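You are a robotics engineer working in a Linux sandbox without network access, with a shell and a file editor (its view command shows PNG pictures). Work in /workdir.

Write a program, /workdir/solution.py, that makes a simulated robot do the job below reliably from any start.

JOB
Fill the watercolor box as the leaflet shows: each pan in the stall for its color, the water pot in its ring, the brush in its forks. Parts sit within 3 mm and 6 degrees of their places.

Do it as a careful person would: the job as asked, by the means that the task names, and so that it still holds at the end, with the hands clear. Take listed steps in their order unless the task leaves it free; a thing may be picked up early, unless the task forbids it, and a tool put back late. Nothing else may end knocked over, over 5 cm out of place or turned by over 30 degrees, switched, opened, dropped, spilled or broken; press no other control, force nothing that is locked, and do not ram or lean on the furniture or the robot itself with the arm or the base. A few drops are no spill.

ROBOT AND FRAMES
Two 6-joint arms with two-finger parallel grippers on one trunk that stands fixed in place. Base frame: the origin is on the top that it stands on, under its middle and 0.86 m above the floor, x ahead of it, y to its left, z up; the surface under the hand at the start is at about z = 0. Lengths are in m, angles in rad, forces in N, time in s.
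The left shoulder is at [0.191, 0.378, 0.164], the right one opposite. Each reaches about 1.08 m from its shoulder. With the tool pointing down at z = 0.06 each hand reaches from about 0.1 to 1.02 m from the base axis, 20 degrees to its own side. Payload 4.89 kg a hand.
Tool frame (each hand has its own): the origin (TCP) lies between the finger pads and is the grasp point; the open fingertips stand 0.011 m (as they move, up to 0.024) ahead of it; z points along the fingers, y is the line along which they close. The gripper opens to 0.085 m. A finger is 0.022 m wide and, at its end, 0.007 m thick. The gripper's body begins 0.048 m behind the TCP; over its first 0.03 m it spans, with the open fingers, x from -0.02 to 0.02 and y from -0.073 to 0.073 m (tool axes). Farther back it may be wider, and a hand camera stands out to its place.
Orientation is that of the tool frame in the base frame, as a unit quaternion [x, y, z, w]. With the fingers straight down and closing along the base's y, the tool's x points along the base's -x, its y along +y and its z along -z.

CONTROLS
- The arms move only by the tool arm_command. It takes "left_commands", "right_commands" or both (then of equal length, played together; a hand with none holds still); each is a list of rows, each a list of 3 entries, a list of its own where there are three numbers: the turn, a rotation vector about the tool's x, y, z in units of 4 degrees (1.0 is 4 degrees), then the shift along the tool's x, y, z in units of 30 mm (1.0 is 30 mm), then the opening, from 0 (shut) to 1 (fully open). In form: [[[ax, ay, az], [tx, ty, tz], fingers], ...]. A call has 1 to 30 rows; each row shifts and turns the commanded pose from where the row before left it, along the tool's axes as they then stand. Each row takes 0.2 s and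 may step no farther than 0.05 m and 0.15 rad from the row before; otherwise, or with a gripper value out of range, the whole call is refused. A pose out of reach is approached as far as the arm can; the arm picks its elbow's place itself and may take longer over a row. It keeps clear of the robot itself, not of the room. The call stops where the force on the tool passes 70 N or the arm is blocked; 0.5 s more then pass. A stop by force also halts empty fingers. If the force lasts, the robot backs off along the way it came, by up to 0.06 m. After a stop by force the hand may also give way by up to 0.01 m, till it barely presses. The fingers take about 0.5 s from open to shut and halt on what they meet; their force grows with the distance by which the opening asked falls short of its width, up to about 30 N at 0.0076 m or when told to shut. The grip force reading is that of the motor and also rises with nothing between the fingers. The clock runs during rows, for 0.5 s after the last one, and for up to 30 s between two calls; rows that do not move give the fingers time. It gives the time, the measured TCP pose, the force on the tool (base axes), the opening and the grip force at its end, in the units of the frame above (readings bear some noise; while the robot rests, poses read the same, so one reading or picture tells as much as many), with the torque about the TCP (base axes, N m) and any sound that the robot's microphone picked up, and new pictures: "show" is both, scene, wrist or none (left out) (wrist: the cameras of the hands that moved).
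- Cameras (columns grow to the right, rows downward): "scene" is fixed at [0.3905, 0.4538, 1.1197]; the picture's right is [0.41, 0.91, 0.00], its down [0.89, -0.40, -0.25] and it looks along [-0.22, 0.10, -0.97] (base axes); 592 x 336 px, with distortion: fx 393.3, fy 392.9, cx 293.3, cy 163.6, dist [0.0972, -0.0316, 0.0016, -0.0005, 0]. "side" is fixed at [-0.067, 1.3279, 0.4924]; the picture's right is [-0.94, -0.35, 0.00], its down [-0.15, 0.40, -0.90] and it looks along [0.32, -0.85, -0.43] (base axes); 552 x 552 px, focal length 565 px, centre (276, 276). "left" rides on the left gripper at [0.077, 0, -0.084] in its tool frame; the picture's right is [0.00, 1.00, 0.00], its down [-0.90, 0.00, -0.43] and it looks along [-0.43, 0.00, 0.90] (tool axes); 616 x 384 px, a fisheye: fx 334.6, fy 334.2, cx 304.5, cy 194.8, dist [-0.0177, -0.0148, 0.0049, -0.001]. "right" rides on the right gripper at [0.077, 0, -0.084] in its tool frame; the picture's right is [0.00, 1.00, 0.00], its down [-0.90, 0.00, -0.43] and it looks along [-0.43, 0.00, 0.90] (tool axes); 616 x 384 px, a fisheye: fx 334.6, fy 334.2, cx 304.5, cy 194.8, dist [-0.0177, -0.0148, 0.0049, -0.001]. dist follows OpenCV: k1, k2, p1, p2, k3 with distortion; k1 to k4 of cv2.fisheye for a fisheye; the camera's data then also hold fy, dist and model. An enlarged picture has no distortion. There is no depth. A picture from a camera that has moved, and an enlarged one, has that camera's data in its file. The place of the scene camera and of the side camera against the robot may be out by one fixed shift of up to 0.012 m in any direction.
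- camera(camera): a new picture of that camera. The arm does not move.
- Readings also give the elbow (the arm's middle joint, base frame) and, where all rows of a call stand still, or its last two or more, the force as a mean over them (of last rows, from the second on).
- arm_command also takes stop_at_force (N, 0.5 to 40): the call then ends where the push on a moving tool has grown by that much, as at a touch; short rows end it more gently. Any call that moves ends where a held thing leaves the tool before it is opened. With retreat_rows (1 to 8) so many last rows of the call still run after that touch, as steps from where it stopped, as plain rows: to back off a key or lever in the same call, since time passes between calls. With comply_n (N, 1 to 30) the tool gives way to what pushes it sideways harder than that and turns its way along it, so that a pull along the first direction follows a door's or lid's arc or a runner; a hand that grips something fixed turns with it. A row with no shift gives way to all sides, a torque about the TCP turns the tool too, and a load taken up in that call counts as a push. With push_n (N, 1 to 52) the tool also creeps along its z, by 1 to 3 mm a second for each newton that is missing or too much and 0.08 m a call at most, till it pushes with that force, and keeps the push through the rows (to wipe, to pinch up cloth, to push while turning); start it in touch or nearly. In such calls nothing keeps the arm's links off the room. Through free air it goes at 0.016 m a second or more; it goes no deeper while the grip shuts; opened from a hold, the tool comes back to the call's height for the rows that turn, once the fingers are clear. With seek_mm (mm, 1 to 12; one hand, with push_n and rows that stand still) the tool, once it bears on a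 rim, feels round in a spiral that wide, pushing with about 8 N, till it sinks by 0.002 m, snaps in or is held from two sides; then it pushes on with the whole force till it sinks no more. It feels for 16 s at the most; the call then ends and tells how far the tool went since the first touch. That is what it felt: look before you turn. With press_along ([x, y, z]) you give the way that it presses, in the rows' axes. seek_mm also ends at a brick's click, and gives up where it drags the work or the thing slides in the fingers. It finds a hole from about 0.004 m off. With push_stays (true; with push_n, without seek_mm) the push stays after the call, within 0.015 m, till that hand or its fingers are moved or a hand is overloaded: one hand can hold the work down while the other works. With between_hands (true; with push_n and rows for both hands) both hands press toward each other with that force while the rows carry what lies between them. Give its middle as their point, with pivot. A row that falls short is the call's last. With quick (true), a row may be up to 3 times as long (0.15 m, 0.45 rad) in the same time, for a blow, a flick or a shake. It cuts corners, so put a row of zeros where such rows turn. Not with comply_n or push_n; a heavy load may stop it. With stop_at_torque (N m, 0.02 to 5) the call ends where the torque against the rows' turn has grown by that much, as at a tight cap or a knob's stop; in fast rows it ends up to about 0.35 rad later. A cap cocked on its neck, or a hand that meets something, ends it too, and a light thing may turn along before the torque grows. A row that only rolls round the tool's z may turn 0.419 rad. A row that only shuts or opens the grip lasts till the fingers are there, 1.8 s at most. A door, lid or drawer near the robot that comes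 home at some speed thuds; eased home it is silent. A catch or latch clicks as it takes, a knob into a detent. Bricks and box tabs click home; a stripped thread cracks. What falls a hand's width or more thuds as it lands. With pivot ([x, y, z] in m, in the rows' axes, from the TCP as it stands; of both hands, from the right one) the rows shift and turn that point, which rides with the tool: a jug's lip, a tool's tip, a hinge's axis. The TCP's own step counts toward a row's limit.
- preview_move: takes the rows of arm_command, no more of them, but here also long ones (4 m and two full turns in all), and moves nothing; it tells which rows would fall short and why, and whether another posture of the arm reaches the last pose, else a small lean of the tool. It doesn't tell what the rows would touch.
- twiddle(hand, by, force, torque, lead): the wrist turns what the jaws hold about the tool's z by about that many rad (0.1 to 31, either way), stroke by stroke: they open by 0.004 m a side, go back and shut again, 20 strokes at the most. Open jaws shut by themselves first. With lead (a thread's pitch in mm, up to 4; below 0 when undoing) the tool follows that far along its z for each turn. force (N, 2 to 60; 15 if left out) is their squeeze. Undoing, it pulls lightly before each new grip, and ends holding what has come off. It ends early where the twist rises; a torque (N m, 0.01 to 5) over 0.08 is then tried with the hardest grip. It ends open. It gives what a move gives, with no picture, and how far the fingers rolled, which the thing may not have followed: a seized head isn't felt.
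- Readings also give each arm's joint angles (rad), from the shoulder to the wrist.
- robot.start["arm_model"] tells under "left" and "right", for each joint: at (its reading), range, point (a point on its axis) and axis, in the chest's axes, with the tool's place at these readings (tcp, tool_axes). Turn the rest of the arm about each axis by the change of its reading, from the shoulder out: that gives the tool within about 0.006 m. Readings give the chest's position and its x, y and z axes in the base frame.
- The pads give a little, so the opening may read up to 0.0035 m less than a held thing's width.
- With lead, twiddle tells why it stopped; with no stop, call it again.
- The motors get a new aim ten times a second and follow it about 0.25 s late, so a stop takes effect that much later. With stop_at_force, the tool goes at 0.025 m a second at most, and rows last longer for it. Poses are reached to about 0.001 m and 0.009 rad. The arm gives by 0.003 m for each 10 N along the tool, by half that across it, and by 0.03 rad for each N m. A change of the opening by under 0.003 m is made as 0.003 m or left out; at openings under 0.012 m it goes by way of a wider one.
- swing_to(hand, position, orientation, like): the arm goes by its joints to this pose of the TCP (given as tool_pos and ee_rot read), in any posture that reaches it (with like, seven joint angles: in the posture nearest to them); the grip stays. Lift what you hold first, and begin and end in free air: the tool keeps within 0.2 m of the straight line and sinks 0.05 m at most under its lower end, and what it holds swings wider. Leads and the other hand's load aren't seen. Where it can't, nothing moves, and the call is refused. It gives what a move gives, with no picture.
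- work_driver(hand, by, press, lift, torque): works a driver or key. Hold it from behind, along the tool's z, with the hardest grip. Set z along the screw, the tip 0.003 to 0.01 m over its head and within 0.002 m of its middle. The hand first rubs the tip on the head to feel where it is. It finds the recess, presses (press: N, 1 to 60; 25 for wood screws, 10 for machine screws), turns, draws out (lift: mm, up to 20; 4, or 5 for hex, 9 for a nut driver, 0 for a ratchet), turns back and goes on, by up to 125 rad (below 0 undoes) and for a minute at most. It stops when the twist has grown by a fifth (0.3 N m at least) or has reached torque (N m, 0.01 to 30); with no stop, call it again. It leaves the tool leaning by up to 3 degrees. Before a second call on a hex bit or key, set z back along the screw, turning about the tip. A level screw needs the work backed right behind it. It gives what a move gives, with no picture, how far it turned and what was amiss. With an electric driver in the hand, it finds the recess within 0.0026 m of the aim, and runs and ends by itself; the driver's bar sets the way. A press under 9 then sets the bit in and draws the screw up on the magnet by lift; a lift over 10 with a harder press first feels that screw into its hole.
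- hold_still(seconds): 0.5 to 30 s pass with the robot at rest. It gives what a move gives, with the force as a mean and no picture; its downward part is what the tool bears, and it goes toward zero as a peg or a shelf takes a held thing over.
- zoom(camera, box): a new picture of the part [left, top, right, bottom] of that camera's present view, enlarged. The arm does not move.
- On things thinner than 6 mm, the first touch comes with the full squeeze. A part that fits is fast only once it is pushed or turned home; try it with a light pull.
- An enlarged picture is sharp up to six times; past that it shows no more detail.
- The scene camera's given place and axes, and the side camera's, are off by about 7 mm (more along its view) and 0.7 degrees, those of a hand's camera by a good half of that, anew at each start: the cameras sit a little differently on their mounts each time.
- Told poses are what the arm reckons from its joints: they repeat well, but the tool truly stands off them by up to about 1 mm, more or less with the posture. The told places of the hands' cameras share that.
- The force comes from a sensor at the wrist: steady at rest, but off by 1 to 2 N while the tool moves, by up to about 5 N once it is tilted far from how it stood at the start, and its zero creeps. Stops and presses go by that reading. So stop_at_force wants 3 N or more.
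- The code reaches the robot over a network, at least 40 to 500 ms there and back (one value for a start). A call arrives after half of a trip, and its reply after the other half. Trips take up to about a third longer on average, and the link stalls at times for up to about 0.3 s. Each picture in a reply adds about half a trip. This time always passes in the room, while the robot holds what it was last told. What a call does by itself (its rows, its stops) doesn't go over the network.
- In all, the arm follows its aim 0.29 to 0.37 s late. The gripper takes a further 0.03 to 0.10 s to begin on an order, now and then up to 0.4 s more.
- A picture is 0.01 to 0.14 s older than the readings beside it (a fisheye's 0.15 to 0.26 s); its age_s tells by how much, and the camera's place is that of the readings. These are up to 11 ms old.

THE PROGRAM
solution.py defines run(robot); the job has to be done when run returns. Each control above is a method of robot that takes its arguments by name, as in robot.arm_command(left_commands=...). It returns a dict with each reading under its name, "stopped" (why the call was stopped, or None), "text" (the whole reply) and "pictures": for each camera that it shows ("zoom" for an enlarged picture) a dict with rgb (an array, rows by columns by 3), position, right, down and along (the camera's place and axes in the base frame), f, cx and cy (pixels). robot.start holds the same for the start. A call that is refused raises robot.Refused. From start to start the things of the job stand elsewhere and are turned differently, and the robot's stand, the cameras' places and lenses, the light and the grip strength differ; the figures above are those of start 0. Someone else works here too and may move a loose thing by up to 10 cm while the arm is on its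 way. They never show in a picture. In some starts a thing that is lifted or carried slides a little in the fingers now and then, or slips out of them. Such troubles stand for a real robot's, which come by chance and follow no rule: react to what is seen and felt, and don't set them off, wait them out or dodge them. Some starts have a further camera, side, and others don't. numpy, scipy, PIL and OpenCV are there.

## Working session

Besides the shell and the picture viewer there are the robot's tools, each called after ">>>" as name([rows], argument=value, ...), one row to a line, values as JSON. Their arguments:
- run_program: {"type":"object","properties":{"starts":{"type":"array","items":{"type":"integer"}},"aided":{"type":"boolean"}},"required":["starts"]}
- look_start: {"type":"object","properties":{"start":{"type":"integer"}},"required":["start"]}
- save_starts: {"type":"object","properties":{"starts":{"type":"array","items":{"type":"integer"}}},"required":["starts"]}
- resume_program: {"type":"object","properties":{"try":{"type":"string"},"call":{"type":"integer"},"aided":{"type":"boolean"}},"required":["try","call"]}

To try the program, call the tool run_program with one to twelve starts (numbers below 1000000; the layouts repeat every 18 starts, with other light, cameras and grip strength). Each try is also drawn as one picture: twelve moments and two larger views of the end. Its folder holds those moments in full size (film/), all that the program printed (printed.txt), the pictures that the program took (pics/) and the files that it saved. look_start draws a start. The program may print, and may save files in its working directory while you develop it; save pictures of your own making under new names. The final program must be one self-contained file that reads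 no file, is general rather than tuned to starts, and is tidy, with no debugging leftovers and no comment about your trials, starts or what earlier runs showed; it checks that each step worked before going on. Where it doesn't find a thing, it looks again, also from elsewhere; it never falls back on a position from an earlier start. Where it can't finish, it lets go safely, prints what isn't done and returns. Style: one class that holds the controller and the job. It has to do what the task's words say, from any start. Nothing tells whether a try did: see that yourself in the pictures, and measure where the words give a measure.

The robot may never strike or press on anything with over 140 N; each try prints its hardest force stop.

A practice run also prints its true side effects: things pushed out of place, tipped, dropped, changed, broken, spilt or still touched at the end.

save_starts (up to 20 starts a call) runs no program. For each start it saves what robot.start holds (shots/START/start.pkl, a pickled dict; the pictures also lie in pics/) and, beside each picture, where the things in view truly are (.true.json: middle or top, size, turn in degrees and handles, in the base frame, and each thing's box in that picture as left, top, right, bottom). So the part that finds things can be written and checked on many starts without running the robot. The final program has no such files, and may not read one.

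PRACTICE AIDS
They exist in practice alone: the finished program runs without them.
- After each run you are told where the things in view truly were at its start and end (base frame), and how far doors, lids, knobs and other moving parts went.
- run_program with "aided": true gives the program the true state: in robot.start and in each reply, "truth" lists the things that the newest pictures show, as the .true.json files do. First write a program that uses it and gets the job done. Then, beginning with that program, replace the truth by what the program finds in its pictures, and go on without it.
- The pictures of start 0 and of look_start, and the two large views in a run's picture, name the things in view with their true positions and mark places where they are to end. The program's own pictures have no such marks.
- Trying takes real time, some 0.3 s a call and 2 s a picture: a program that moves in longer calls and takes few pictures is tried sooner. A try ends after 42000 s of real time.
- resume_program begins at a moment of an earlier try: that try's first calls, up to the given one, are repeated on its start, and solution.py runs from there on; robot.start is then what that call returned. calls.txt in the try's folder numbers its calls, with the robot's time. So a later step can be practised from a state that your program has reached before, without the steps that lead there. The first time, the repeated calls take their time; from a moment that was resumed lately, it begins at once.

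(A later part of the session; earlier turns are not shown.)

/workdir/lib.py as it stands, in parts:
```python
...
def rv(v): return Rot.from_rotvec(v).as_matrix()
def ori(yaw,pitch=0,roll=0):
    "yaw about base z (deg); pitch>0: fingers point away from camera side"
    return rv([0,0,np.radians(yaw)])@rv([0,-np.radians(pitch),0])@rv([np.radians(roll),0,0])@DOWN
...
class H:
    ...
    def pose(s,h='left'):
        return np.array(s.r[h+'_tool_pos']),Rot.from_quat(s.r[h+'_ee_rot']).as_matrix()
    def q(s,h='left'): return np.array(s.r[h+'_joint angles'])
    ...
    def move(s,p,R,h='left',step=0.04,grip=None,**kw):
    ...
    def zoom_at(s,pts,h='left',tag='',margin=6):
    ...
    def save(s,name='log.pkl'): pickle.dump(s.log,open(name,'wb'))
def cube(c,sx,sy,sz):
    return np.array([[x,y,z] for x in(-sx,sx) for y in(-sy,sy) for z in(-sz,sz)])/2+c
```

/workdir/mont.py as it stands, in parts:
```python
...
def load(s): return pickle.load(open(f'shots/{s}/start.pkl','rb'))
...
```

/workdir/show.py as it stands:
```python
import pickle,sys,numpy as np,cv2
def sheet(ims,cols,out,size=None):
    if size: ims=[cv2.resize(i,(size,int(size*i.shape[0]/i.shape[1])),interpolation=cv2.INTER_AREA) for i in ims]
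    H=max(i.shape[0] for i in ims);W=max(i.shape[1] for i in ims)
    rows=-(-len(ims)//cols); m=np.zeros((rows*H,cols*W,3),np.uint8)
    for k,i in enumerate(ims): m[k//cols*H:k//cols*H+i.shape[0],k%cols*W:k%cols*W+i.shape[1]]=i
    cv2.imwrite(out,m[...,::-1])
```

View /workdir/viz/a.png

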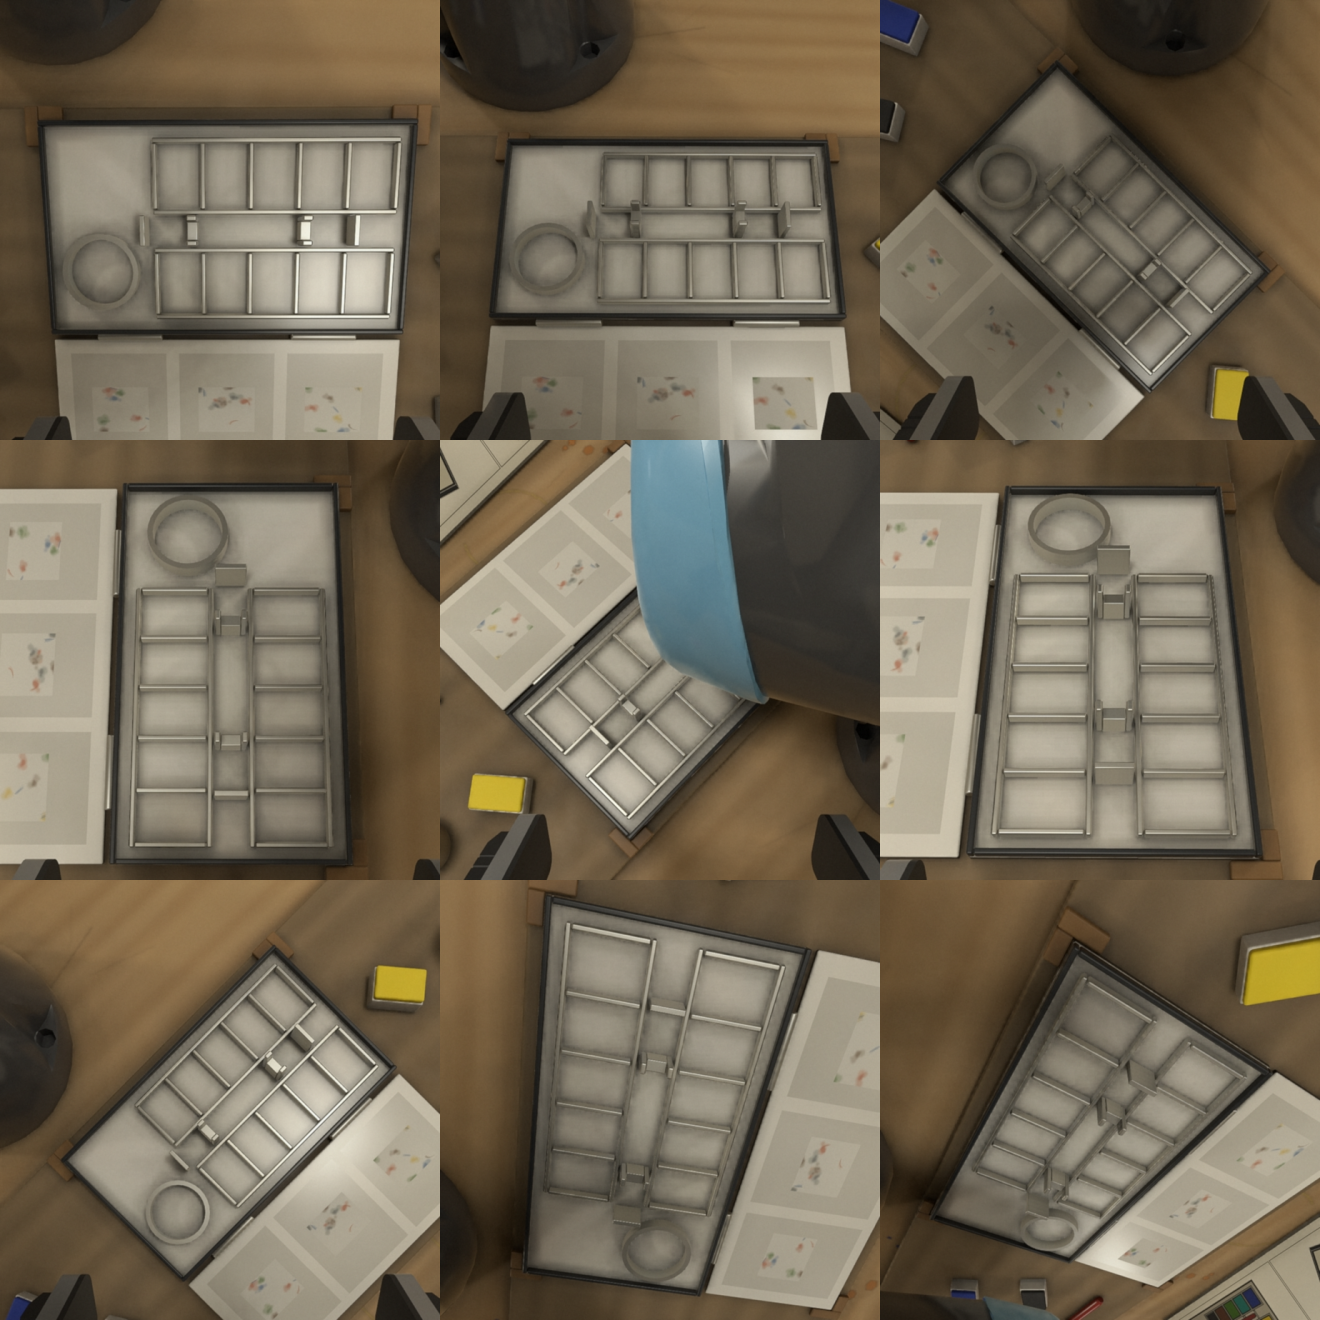

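View /workdir/viz/b.png

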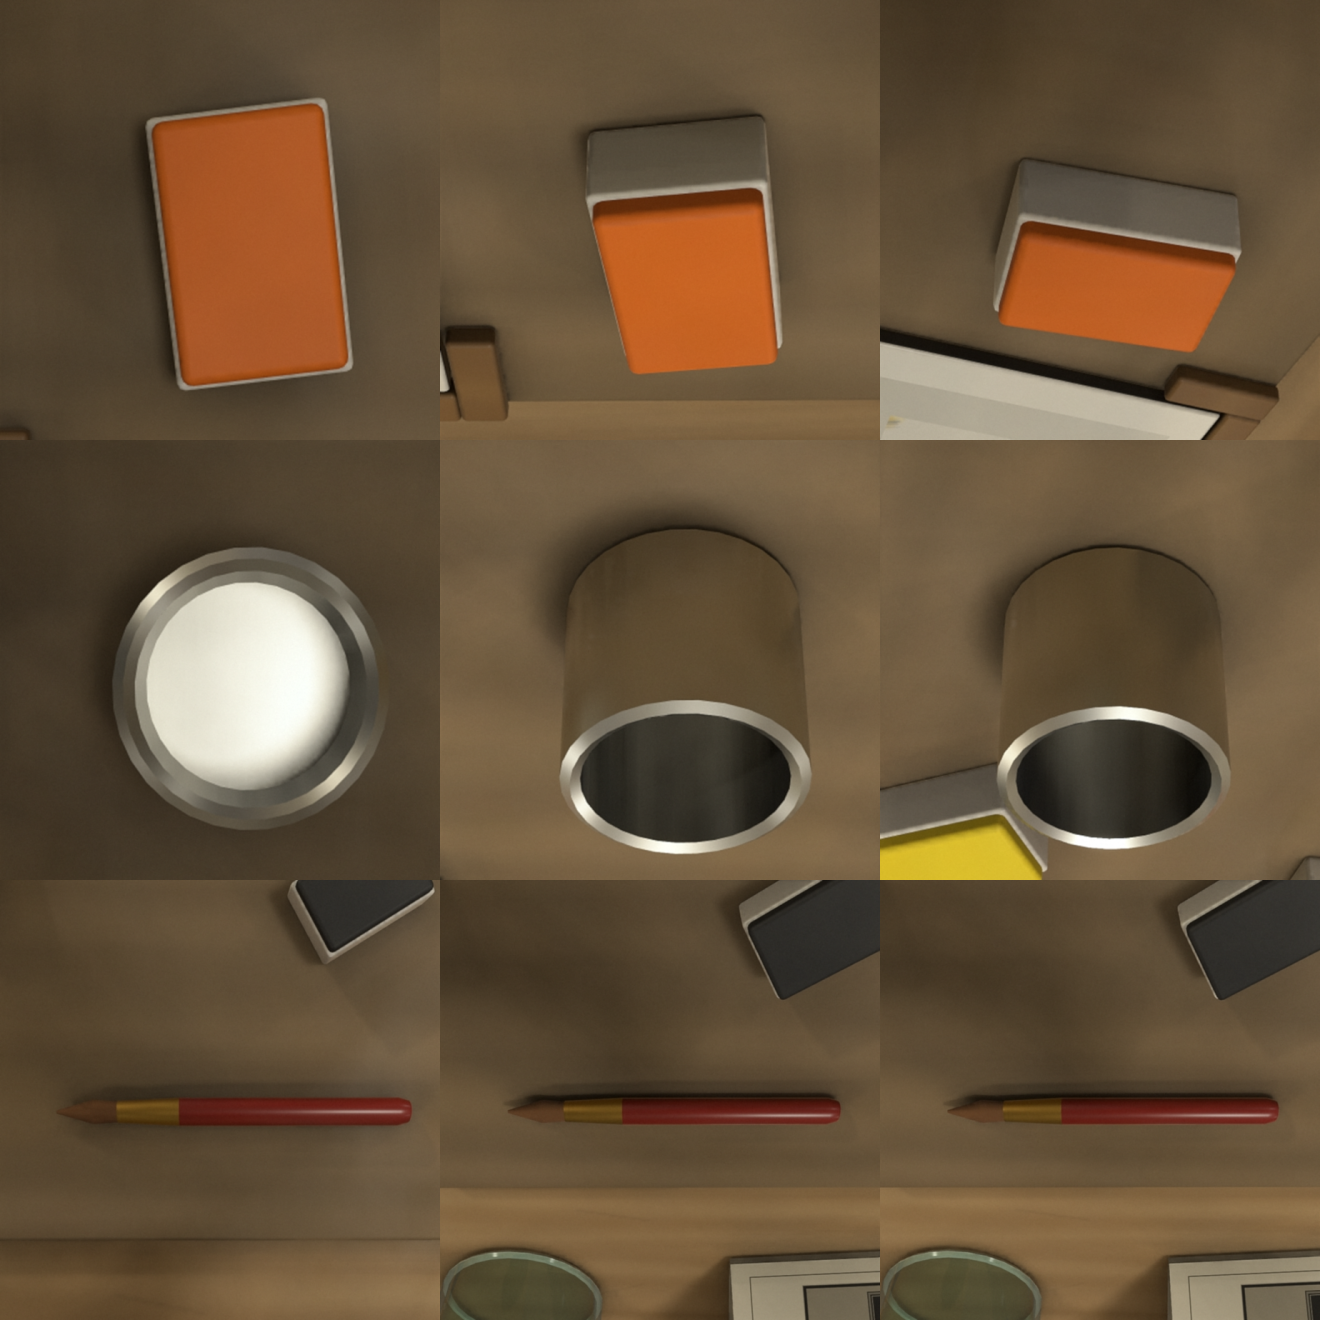

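View /workdir/viz/c.png

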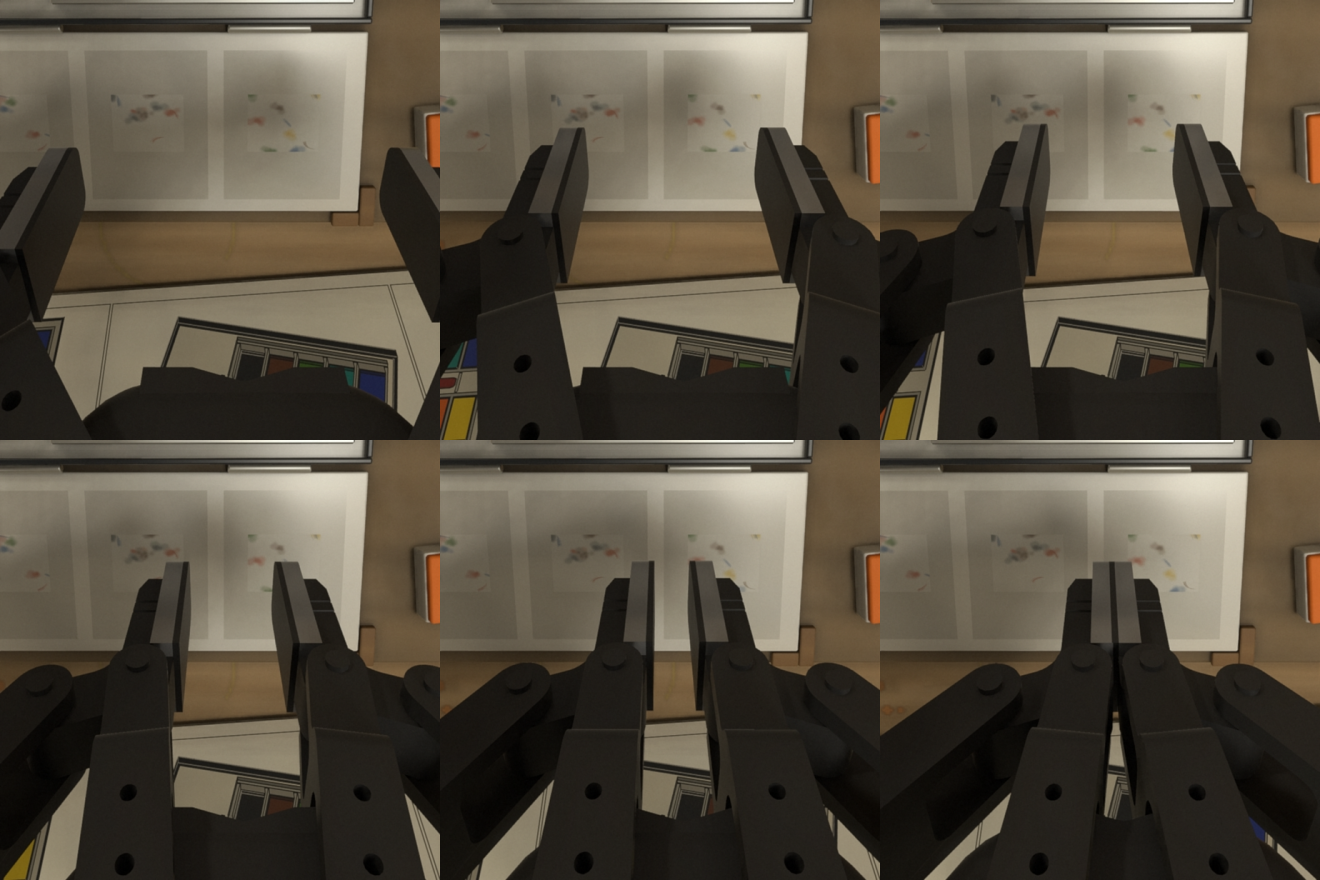

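```bash
cd /workdir; cat > ba.py <<'E'
import pickle,numpy as np,cv2,itertools
from lib import *
from show import sheet
from scipy.optimize import least_squares
L=pickle.load(open('runs/006_start0/log.pkl','rb'))
def pic(d): return list(d['pictures'].values())[0]
def cam(P,h=np.zeros(6)):
    A=np.array([P['right'],P['down'],P['along']]); A=Rot.from_matrix(A).as_matrix()
    return np.array(P['position'])+A.T@h[:3], rv(h[3:]).T@A
def proj(P,X,h=np.zeros(6)):
    c,A=cam(P,h); Y=(X-c)@A.T
    return Y[...,:2]/Y[...,2:]*P['f']+[P['cx'],P['cy']]
def rect(P,z,x0,x1,y0,y1,res,h=np.zeros(6)):
    xs=np.arange(x0,x1,res);ys=np.arange(y0,y1,res)
    X=np.stack(np.broadcast_arrays(xs[:,None],ys[None,:],z),-1)
    uv=proj(P,X,h).astype(np.float32)
    return cv2.remap(P['rgb'],uv[...,0],uv[...,1],cv2.INTER_LINEAR),uv
if __name__=='__main__':
    V=[pic(d) for d in L if d['tag']=='box']; V.pop(4)
    # corners of the white lid and features, by matching in rectified pictures
    res=0.0004
    R_=[rect(P,0.014,0.12,0.42,0.38,0.66,res) for P in V]
    sift=cv2.SIFT_create(contrastThreshold=0.008)
    F=[]
    for im,uv in R_:
        g=cv2.cvtColor(im,cv2.COLOR_RGB2GRAY)
        m=cv2.erode((g>0).astype(np.uint8),np.ones((15,15)))
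        k,d=sift.detectAndCompute(g,m); F.append((np.array([x.pt for x in k]),d))
    M=[]
    for i,j in itertools.combinations(range(len(V)),2):
        n=0
        D=np.linalg.norm(F[i][0][:,None]-F[j][0][None],axis=2)<35
        for m in cv2.BFMatcher().knnMatch(F[i][1],F[j][1],2,mask=D.astype(np.uint8)):
            if len(m)==2 and m[0].distance<0.6*m[1].distance and m[0].distance<180:
                a=F[i][0][m[0].queryIdx];b=F[j][0][m[0].trainIdx]
                f=lambda p:np.array([0.12+p[1]*res,0.38+p[0]*res,0.014])
                M.append((i,j,proj(V[i],f(a)),proj(V[j],f(b))));n+=1
        print(i,j,n,end='; ')
    I=np.array([m[0] for m in M]);J=np.array([m[1] for m in M]);a=np.array([m[2] for m in M]);b=np.array([m[3] for m in M])
    def rays(idx,uv,h,e):
        C=np.zeros((len(idx),3));D=C.copy()
        for k,P in enumerate(V):
            c,A=cam(P,h+e[k]); s=idx==k
            d=np.c_[(uv[s]-[P['cx'],P['cy']])/P['f'],np.ones(s.sum())]@A
            C[s]=c;D[s]=d/np.linalg.norm(d,axis=1)[:,None]
        return C,D
    def f(x):
        e=x[6:].reshape(-1,6)
        C1,D1=rays(I,a,x[:6],e);C2,D2=rays(J,b,x[:6],e)
        n=np.cross(D1,D2);n/=np.linalg.norm(n,axis=1)[:,None]
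        return np.r_[((C1-C2)*n).sum(1)/0.0002,x[:3]/0.004,x[3:6]/0.008,(e/[3e-4,3e-4,3e-4,5e-4,5e-4,5e-4]).ravel()]
    r=least_squares(f,np.zeros(6+6*len(V)),loss='soft_l1',x_scale=1e-3)
    print();print(r.x[:6]*1000, np.median(np.abs(r.fun[:len(M)])));print(np.round(r.x[6:].reshape(-1,6)*1000,2))
    np.save('he0.npy',r.x)
E
python3 ba.py
```

```text
0 1 61; 0 2 77; 0 3 76; 0 4 67; 0 5 123; 0 6 85; 0 7 53; 1 2 43; 1 3 63; 1 4 54; 1 5 90; 1 6 63; 1 7 36; 2 3 60; 2 4 56; 2 5 85; 2 6 84; 2 7 41; 3 4 127; 3 5 77; 3 6 168; 3 7 68; 4 5 52; 4 6 104; 4 7 68; 5 6 89; 5 7 48; 6 7 95; 
[-1.70847628e-01 -5.95864019e+01  2.71290318e+02  2.50391410e-02
 -2.33528317e-02 -4.71546669e-03] 0.0058099201119906005
[[ 0.79  0.41 -0.49 -0.    0.   -0.  ]
 [-1.1   1.17 -0.48 -0.   -0.   -0.  ]
 [-0.12  1.67  0.14 -0.   -0.   -0.  ]
 [ 0.14  0.03 -0.61  0.    0.    0.  ]
 [ 0.72 -1.87 -0.33  0.    0.    0.  ]
 [ 0.25 -1.29 19.54  0.    0.   -0.  ]
 [-0.49 -0.14 19.48  0.   -0.   -0.  ]
 [-0.32 -0.2  20.57  0.   -0.   -0.  ]]
```

```bash
cd /workdir; python3 - <<'E'
s=open('ba.py').read()
s=s.replace("return np.r_[((C1-C2)*n).sum(1)/0.0002,","dep=np.abs(np.einsum('ij,ij->i',np.cross(C2-C1,D2),np.cross(D1,D2)))/(np.cross(D1,D2)**2).sum(1)\n        return np.r_[((C1-C2)*n).sum(1)/dep*0.28/0.0002,")
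open('ba.py','w').write(s)
E
python3 ba.py | tail -10
cat > m1.py <<'E'
from ba import *
x=np.load('he0.npy');he=x[:6];e=x[6:].reshape(-1,6)
B=[pic(d) for d in L if d['tag']=='box'];B.pop(4)
Rg=[pic(d) for d in L if d['tag']=='ring'];Rg.pop(4)
Fk=[pic(d) for d in L if d['tag']=='fork'];Fk.pop(4)
import sys
def avg(V,z,x0,x1,y0,y1,res):
    ims=[rect(P,z,x0,x1,y0,y1,res,he+e[k])[0].astype(np.float32) for k,P in enumerate(V)]
    w=[(i.sum(2,keepdims=True)>0) for i in ims]
    return (sum(ims)/np.maximum(1,sum(w))).astype(np.uint8)
if __name__=='__main__':
    ims=[]
    for z in (0.010,0.012,0.014,0.016,0.018,0.020):
        im=avg(B,z,0.16,0.31,0.40,0.64,0.0004); cv2.putText(im,str(z),(5,20),0,0.7,(255,255,0),2); ims.append(im)
    sheet(ims,2,'viz/a.png')
E
python3 m1.py
```

```text
0 1 61; 0 2 77; 0 3 76; 0 4 67; 0 5 123; 0 6 85; 0 7 53; 1 2 43; 1 3 63; 1 4 54; 1 5 90; 1 6 63; 1 7 36; 2 3 60; 2 4 56; 2 5 85; 2 6 84; 2 7 41; 3 4 127; 3 5 77; 3 6 168; 3 7 68; 4 5 52; 4 6 104; 4 7 68; 5 6 89; 5 7 48; 6 7 95; 
[-2.63544984 -2.20830665 -1.65243281 -0.43166761 -5.21528697  8.90123205] 0.8805541649924514
[[ 0.04  0.14 -0.06  0.2  -0.12 -1.14]
 [-0.15 -0.09 -0.48  0.25  0.31  0.15]
 [ 0.09  0.13  0.07 -0.12 -0.18  0.06]
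 [-0.23  0.   -0.11  0.01  0.76 -0.06]
 [ 0.3   0.06  0.37 -0.08 -1.51  1.89]
 [-0.05 -0.25  0.19 -0.1   0.71  0.04]
 [ 0.9   0.26 -0.81 -0.56 -4.67 -4.8 ]
 [-0.53 -0.4   0.36  0.28  0.17  0.38]]
```

View /workdir/viz/a.png

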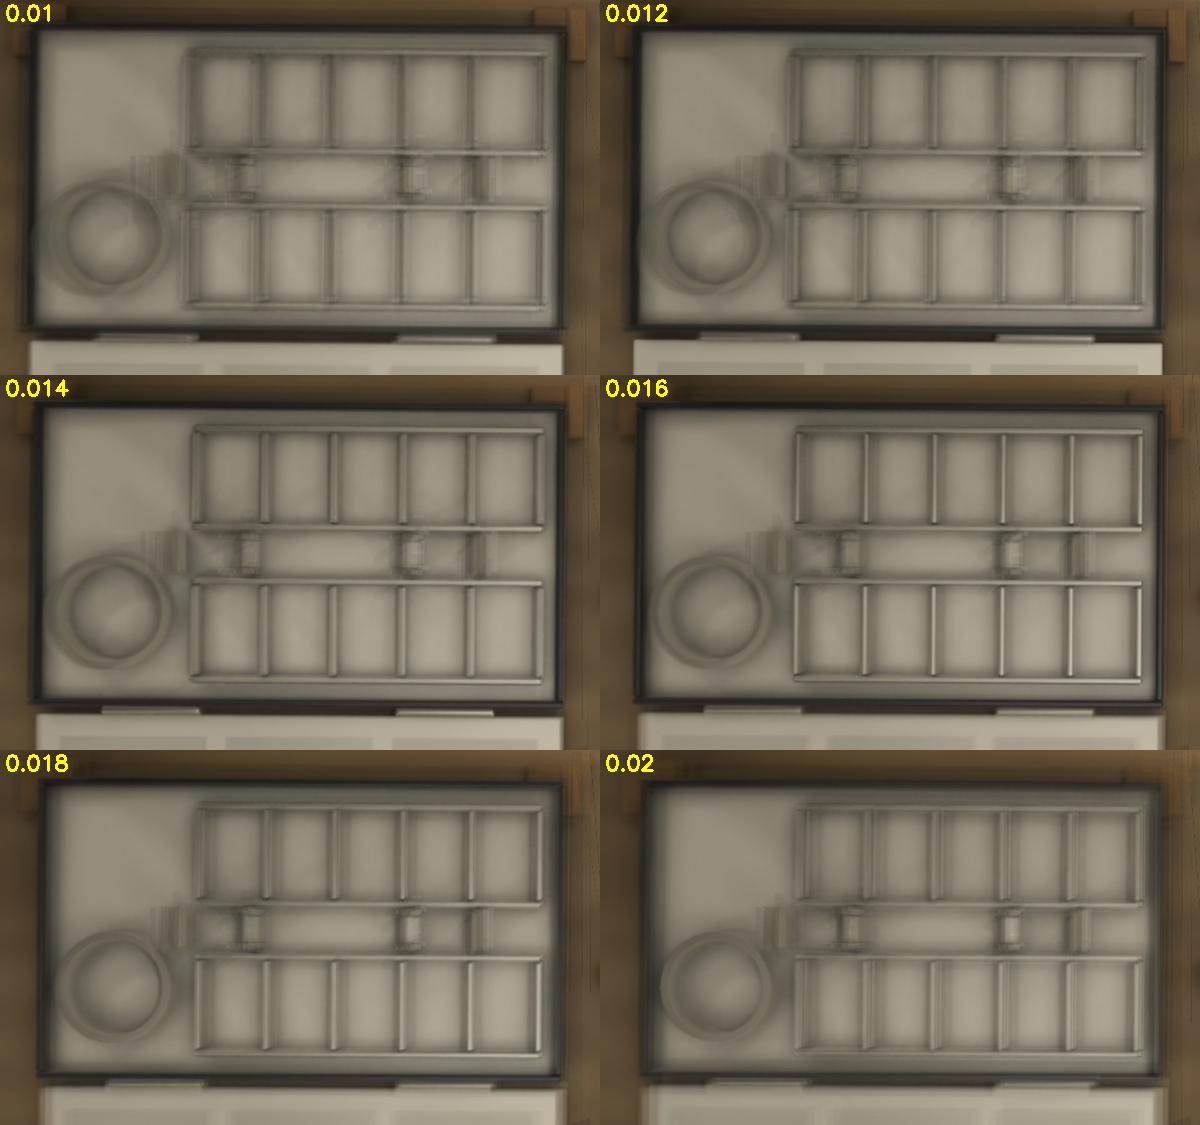

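```bash
cd /workdir; cat > m2.py <<'E'
from m1 import *
def focus(V,x0,x1,y0,y1,zs=np.arange(0.006,0.036,0.0005),res=0.00015):
    sc=[]
    for z in zs:
        G=[]
        for k,P in enumerate(V):
            g=cv2.cvtColor(rect(P,z,x0-.002,x1+.002,y0-.002,y1+.002,res,he+e[k])[0],cv2.COLOR_RGB2GRAY).astype(np.float32)
            if g.min()==0: continue
            g=cv2.GaussianBlur(g,(0,0),1)
            gx,gy=cv2.Sobel(g,5,1,0),cv2.Sobel(g,5,0,1)
            m=np.hypot(gx,gy)[13:-13,13:-13]; m=m-m.mean(); G.append(m/np.linalg.norm(m))
        sc.append(np.linalg.norm(np.mean(G,0)))
    sc=np.array(sc); pk=[(round(zs[i],4),round(sc[i],2)) for i in range(1,len(zs)-1) if sc[i]>sc[i-1] and sc[i]>sc[i+1]]
    return pk
print('ring',focus(Rg,0.23,0.28,0.425,0.47))
print('stop',focus(Rg,0.22,0.24,0.466,0.476))
print('fork1',focus(Rg,0.222,0.24,0.494,0.506))
print('fork2',focus(Fk,0.222,0.24,0.558,0.572))
print('stop2',focus(Fk,0.222,0.24,0.586,0.598))
print('div',focus(Fk,0.245,0.27,0.555,0.595))
print('rim',focus(B,0.165,0.178,0.43,0.48),focus(B,0.19,0.22,0.41,0.422))
print('lid',focus(B,0.294,0.302,0.50,0.55))
def grid(im,x0,y0,res,txt):
    im=np.clip(im.astype(np.float32)*1.3,0,255).astype(np.uint8)
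    for v in np.arange(np.ceil(x0*200)/200,x0+im.shape[0]*res,0.005):
        r=int(round((v-x0)/res)); cv2.line(im,(0,r),(12,r),(255,0,0),1); cv2.putText(im,'%d'%round(v*1000),(14,r+4),0,0.4,(255,0,0),1)
    for v in np.arange(np.ceil(y0*200)/200,y0+im.shape[1]*res,0.005):
        r=int(round((v-y0)/res)); cv2.line(im,(r,0),(r,12),(255,0,0),1); cv2.putText(im,'%d'%round(v*1000),(r-10,24),0,0.4,(255,0,0),1)
    cv2.putText(im,txt,(50,im.shape[0]-10),0,0.6,(0,0,255),2)
    return im
res=0.0001
sheet([grid(avg(Fk,z,0.21,0.25,0.55,0.61,res),0.21,0.55,res,str(z)) for z in (0.016,0.021,0.032)]+[grid(avg(Rg,z,0.21,0.25,0.455,0.515,res),0.21,0.455,res,str(z)) for z in (0.016,0.021,0.032)],3,'viz/a.png')
sheet([Fk[4]['rgb'],Fk[7]['rgb'],Rg[4]['rgb']],3,'viz/b.png',520)
E
python3 m2.py
```

```text
ring [(np.float64(0.0075), np.float64(0.49)), (np.float64(0.012), np.float64(0.54)), (np.float64(0.014), np.float64(0.53)), (np.float64(0.016), np.float64(0.53)), (np.float64(0.02), np.float64(0.66)), (np.float64(0.0225), np.float64(0.6)), (np.float64(0.0245), np.float64(0.59)), (np.float64(0.0255), np.float64(0.59)), (np.float64(0.0265), np.float64(0.59)), (np.float64(0.0295), np.float64(0.74)), (np.float64(0.0315), np.float64(0.75))]
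stop [(np.float64(0.009), np.float32(0.42)), (np.float64(0.012), np.float32(0.54)), (np.float64(0.0175), np.float32(0.38)), (np.float64(0.0205), np.float32(0.35)), (np.float64(0.027), np.float32(0.54)), (np.float64(0.0295), np.float32(0.63)), (np.float64(0.032), np.float32(0.54))]
fork1 [(np.float64(0.0065), np.float32(0.42)), (np.float64(0.008), np.float32(0.41)), (np.float64(0.011), np.float32(0.44)), (np.float64(0.017), np.float32(0.41)), (np.float64(0.018), np.float32(0.41)), (np.float64(0.0205), np.float32(0.43)), (np.float64(0.024), np.float32(0.5)), (np.float64(0.0315), np.float32(0.52))]
fork2 [(np.float64(0.007), np.float32(0.38)), (np.float64(0.008), np.float32(0.37)), (np.float64(0.01), np.float32(0.38)), (np.float64(0.014), np.float32(0.42)), (np.float64(0.0165), np.float32(0.44)), (np.float64(0.024), np.float32(0.59)), (np.float64(0.0315), np.float32(0.52))]
stop2 [(np.float64(0.007), np.float32(0.39)), (np.float64(0.008), np.float32(0.4)), (np.float64(0.0135), np.float32(0.47)), (np.float64(0.016), np.float32(0.48)), (np.float64(0.0205), np.float32(0.4)), (np.float64(0.0235), np.float32(0.4)), (np.float64(0.027), np.float32(0.46)), (np.float64(0.03), np.float32(0.69))]
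div [(np.float64(0.0085), np.float32(0.55)), (np.float64(0.0175), np.float32(0.77)), (np.float64(0.0345), np.float32(0.36))]
rim [(np.float64(0.009), np.float32(0.69)), (np.float64(0.0135), np.float32(0.83)), (np.float64(0.0215), np.float32(0.54)), (np.float64(0.0245), np.float32(0.52)), (np.float64(0.028), np.float32(0.52)), (np.float64(0.0345), np.float32(0.43))] [(np.float64(0.0115), np.float32(0.73)), (np.float64(0.016), np.float32(0.53)), (np.float64(0.017), np.float32(0.54)), (np.float64(0.02), np.float32(0.6)), (np.float64(0.0225), np.float32(0.56)), (np.float64(0.0265), np.float32(0.55)), (np.float64(0.0335), np.float32(0.45))]
lid [(np.float64(0.012), np.float32(0.96)), (np.float64(0.0205), np.float32(0.5)), (np.float64(0.0235), np.float32(0.51)), (np.float64(0.028), np.float32(0.44))]
numpy/_core/fromnumeric.py:3860: RuntimeWarning: Mean of empty slice.
  return _methods._mean(a, axis=axis, dtype=dtype,
numpy/_core/_methods.py:144: RuntimeWarning: invalid value encountered in scalar divide
  ret = ret.dtype.type(ret / rcount)
```

View /workdir/viz/a.png

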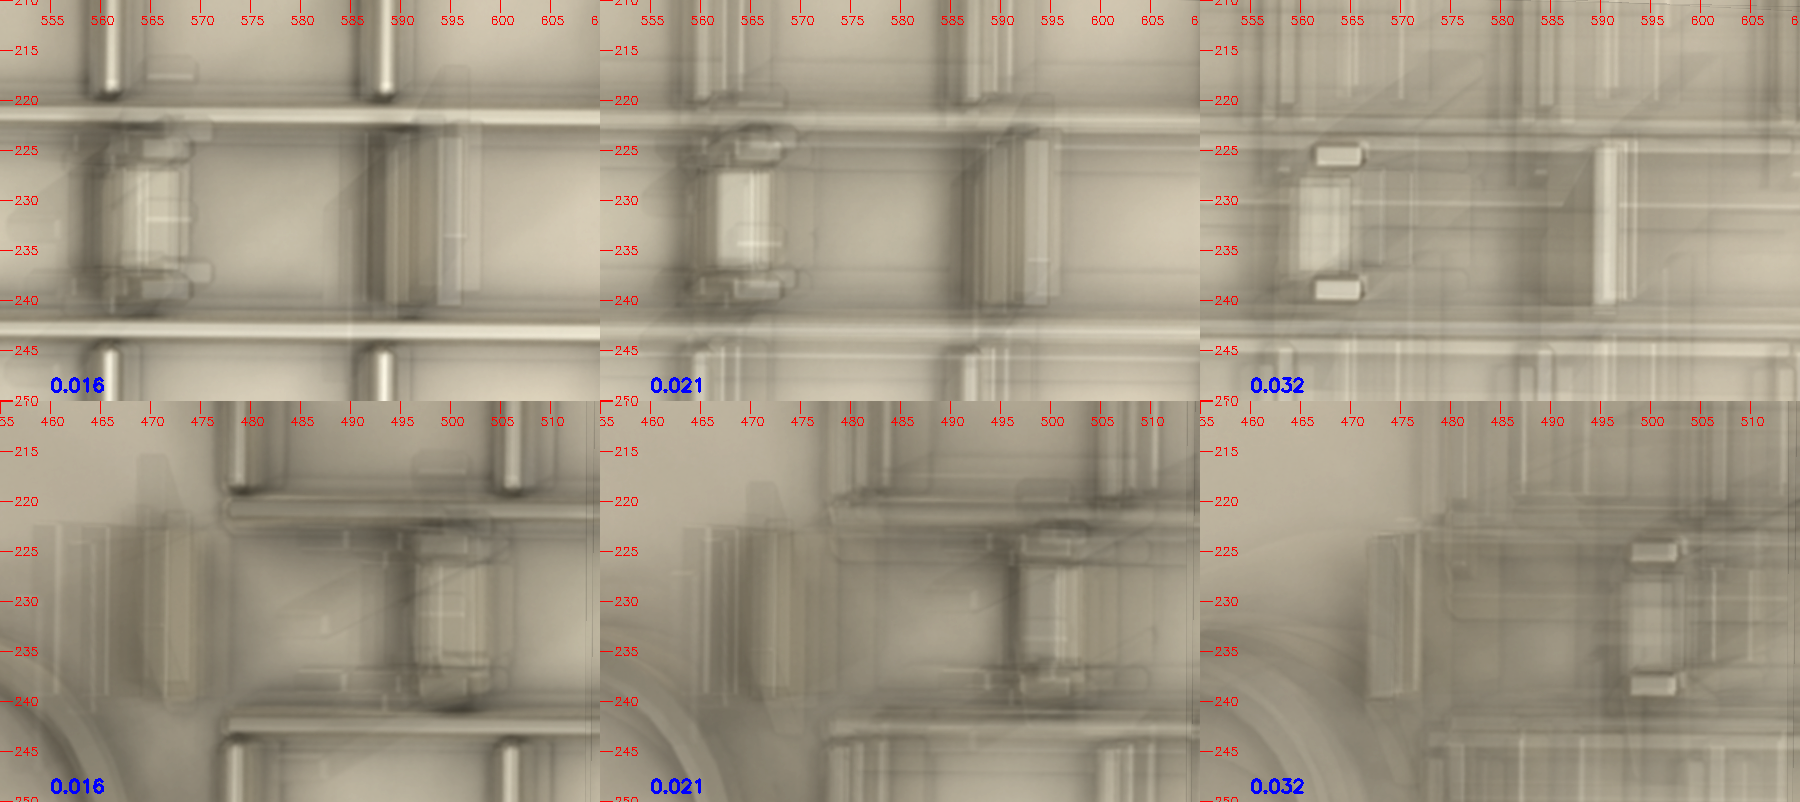

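View /workdir/viz/b.png

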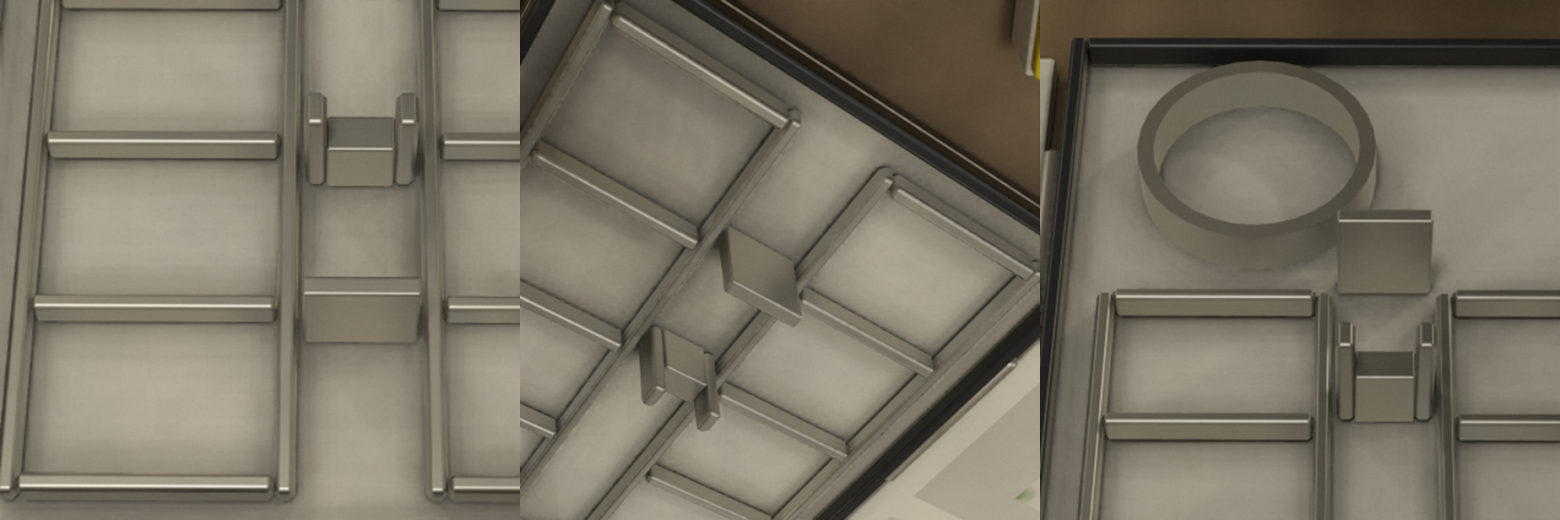

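```bash
cd /workdir
cat > solution.py <<'E'
import sys,os,re
sys.path.insert(0,'/workdir')
from lib import *
def run(robot):
    h=H(robot)
    h.move([0.33,0.60,0.25],ori(0,-15))
    rng=np.random.default_rng(0); out=[]
    for i in range(420):
        a=np.radians(rng.uniform(-70,80)); r=rng.uniform(0.10,0.24)
        xy=np.array([0.06+r*np.cos(a),0.42+r*np.sin(a),0])
        yaw=np.degrees(a)+45+rng.uniform(-150,150)
        la=a+rng.uniform(-1.2,1.8); lean=np.radians(rng.uniform(0,50))
        T=rv(np.array([-np.sin(la),np.cos(la),0])*lean)
        R=T@ori(yaw)
        z=rng.choice([0.02,0.02,0.05,0.1,0.2])
        end=xy+[0,0,z]-R[:,2]*0.022
        d=np.array([np.cos(a+0.3),np.sin(a+0.3),0])
        st=end+d*0.2
        g=float(rng.choice([0.3,0.6,1.0]))
        mid=(st+[0,0,0.1],ori(yaw/2))
        rows=h.rows(*mid,step=1,turn=3,grip=g)+h.rows(st,R,step=1,turn=3,frm=mid,grip=g)
        rows+=h.rows(end,R,step=0.2/27.5,frm=(st,R),grip=g)
        try: t=robot.preview_move(left_commands=rows)['text']
        except robot.Refused as e: t='refused '+str(e)
        out.append(dict(st=st,end=end,R=R,g=g,text=t,n=len(rows),yaw=yaw,mid=mid))
    pickle.dump((out,h.q(),robot.start['arm_model'],robot.start['chest position']),open('prev.pkl','wb'))
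    h.move([0.36,0.27,0.22],ori(0,0))
    h.move([0.36,-0.05,0.27],ori(90,55),'right')
    h.cam('left'); h.cam('right','hand'); h.zoom_at(cube([0.33,0.27,0.30],0.2,0.1,0.24),'right','hand')
    h.move([0.36,0.27,0.22],ori(90,0))
    h.zoom_at(cube([0.36,0.27,0.30],0.2,0.1,0.24),'right','hand'); h.log[-1]['lpose']=h.pose()
    h.save()
E
```

```text
(no output)
```

>>> run_program(starts=[0])

```text
start 0: the program ran to its end; ended at 102 s after 428 calls; force stops 0; side effects: none; picture: runs/007_start0/film.png
truly, at the start (base frame, m): paint pan middle [0.253, 0.667, 0.016], turned 130.0 degrees; paint pan middle [0.352, 0.668, 0.016], turned 97.0 degrees; paint pan middle [0.269, 0.22, 0.016], turned -75.0 degrees; paint pan middle [0.144, 0.762, 0.008], turned -3.0 degrees; paint pan middle [0.328, 0.8, 0.016], turned 77.0 degrees; paint pan middle [0.233, 0.312, 0.016], turned 23.0 degrees; paint pan middle [0.223, 0.803, 0.016], turned 164.0 degrees; paint pan middle [0.177, 0.222, 0.016], turned -161.0 degrees; paint pan middle [0.148, 0.834, 0.013], turned -101.0 degrees; paint pan middle [0.291, 0.346, 0.016], turned -149.0 degrees; water pot middle [0.266, 0.73, 0.025], turned 52.0 degrees; pocket brush middle [0.356, 0.308, 0.013], turned -90.0 degrees; airbrush colour cup middle [0.38, 0.91, 0.016], turned 90.0 degrees; glass mulling slab middle [0.52, -0.05, 0.005], turned -90.0 degrees; airbrush colour cup middle [0.38, 0.97, 0.016], turned 90.0 degrees; ink bottle middle [0.767, 0.063, 0.321], turned -89.0 degrees
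truly, at the end (base frame, m): paint pan middle [0.253, 0.667, 0.016], turned 130.0 degrees; paint pan middle [0.352, 0.668, 0.016], turned 97.0 degrees; paint pan middle [0.269, 0.22, 0.016], turned -75.0 degrees; paint pan middle [0.144, 0.762, 0.008], turned -3.0 degrees; paint pan middle [0.328, 0.8, 0.016], turned 77.0 degrees; paint pan middle [0.233, 0.312, 0.016], turned 23.0 degrees; paint pan middle [0.223, 0.803, 0.016], turned 164.0 degrees; paint pan middle [0.177, 0.222, 0.016], turned -161.0 degrees; paint pan middle [0.148, 0.834, 0.013], turned -101.0 degrees; paint pan middle [0.291, 0.346, 0.016], turned -149.0 degrees; water pot middle [0.266, 0.73, 0.025], turned 52.0 degrees; pocket brush middle [0.356, 0.308, 0.013], turned -90.0 degrees; rinsing jar middle [0.49, 0.23, 0.05], turned 90.0 degrees; glass muller middle [0.33, -0.05, 0.05], turned 90.0 degrees; paint rag middle [0.256, 0.092, 0.001], its own corners [[0.336, 0.02, 0.001], [0.328, 0.168, 0.003], [0.181, 0.162, 0.003], [0.189, 0.015, 0.002]], 100% lying open; glass mulling slab middle [0.52, -0.05, 0.005], turned -90.0 degrees
```

```bash
cd /workdir; cat runs/007_start0/printed.txt | head; python3 -c "
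from show import *
L=pickle.load(open('runs/007_start0/log.pkl','rb'))
g=lambda *t:[list(d['pictures'].values())[0]['rgb'] for d in L if d['tag'] in t]
sheet(g('hand')[1:],2,'viz/a.png')
import re,collections
out=pickle.load(open('runs/007_start0/prev.pkl','rb'))[0]
c=collections.Counter()
for o in out:
    m=re.search(r'\(row (\d+): ([^;]*)',o['text'])
    c[(m.group(2),int(m.group(1))<=2) if m else o['text'][:50]]+=1
print(c)
"
```

```text
Counter({'every row is in reach': 218, ("the arm would meet the robot's body", False): 184, ('the arm would meet the other arm', True): 14, ('joint 6 at its end (1 is at the shoulder)', True): 2, ('joint 6 at its end (1 is at the shoulder)', False): 1, ('the arm would meet the other arm', False): 1})
```

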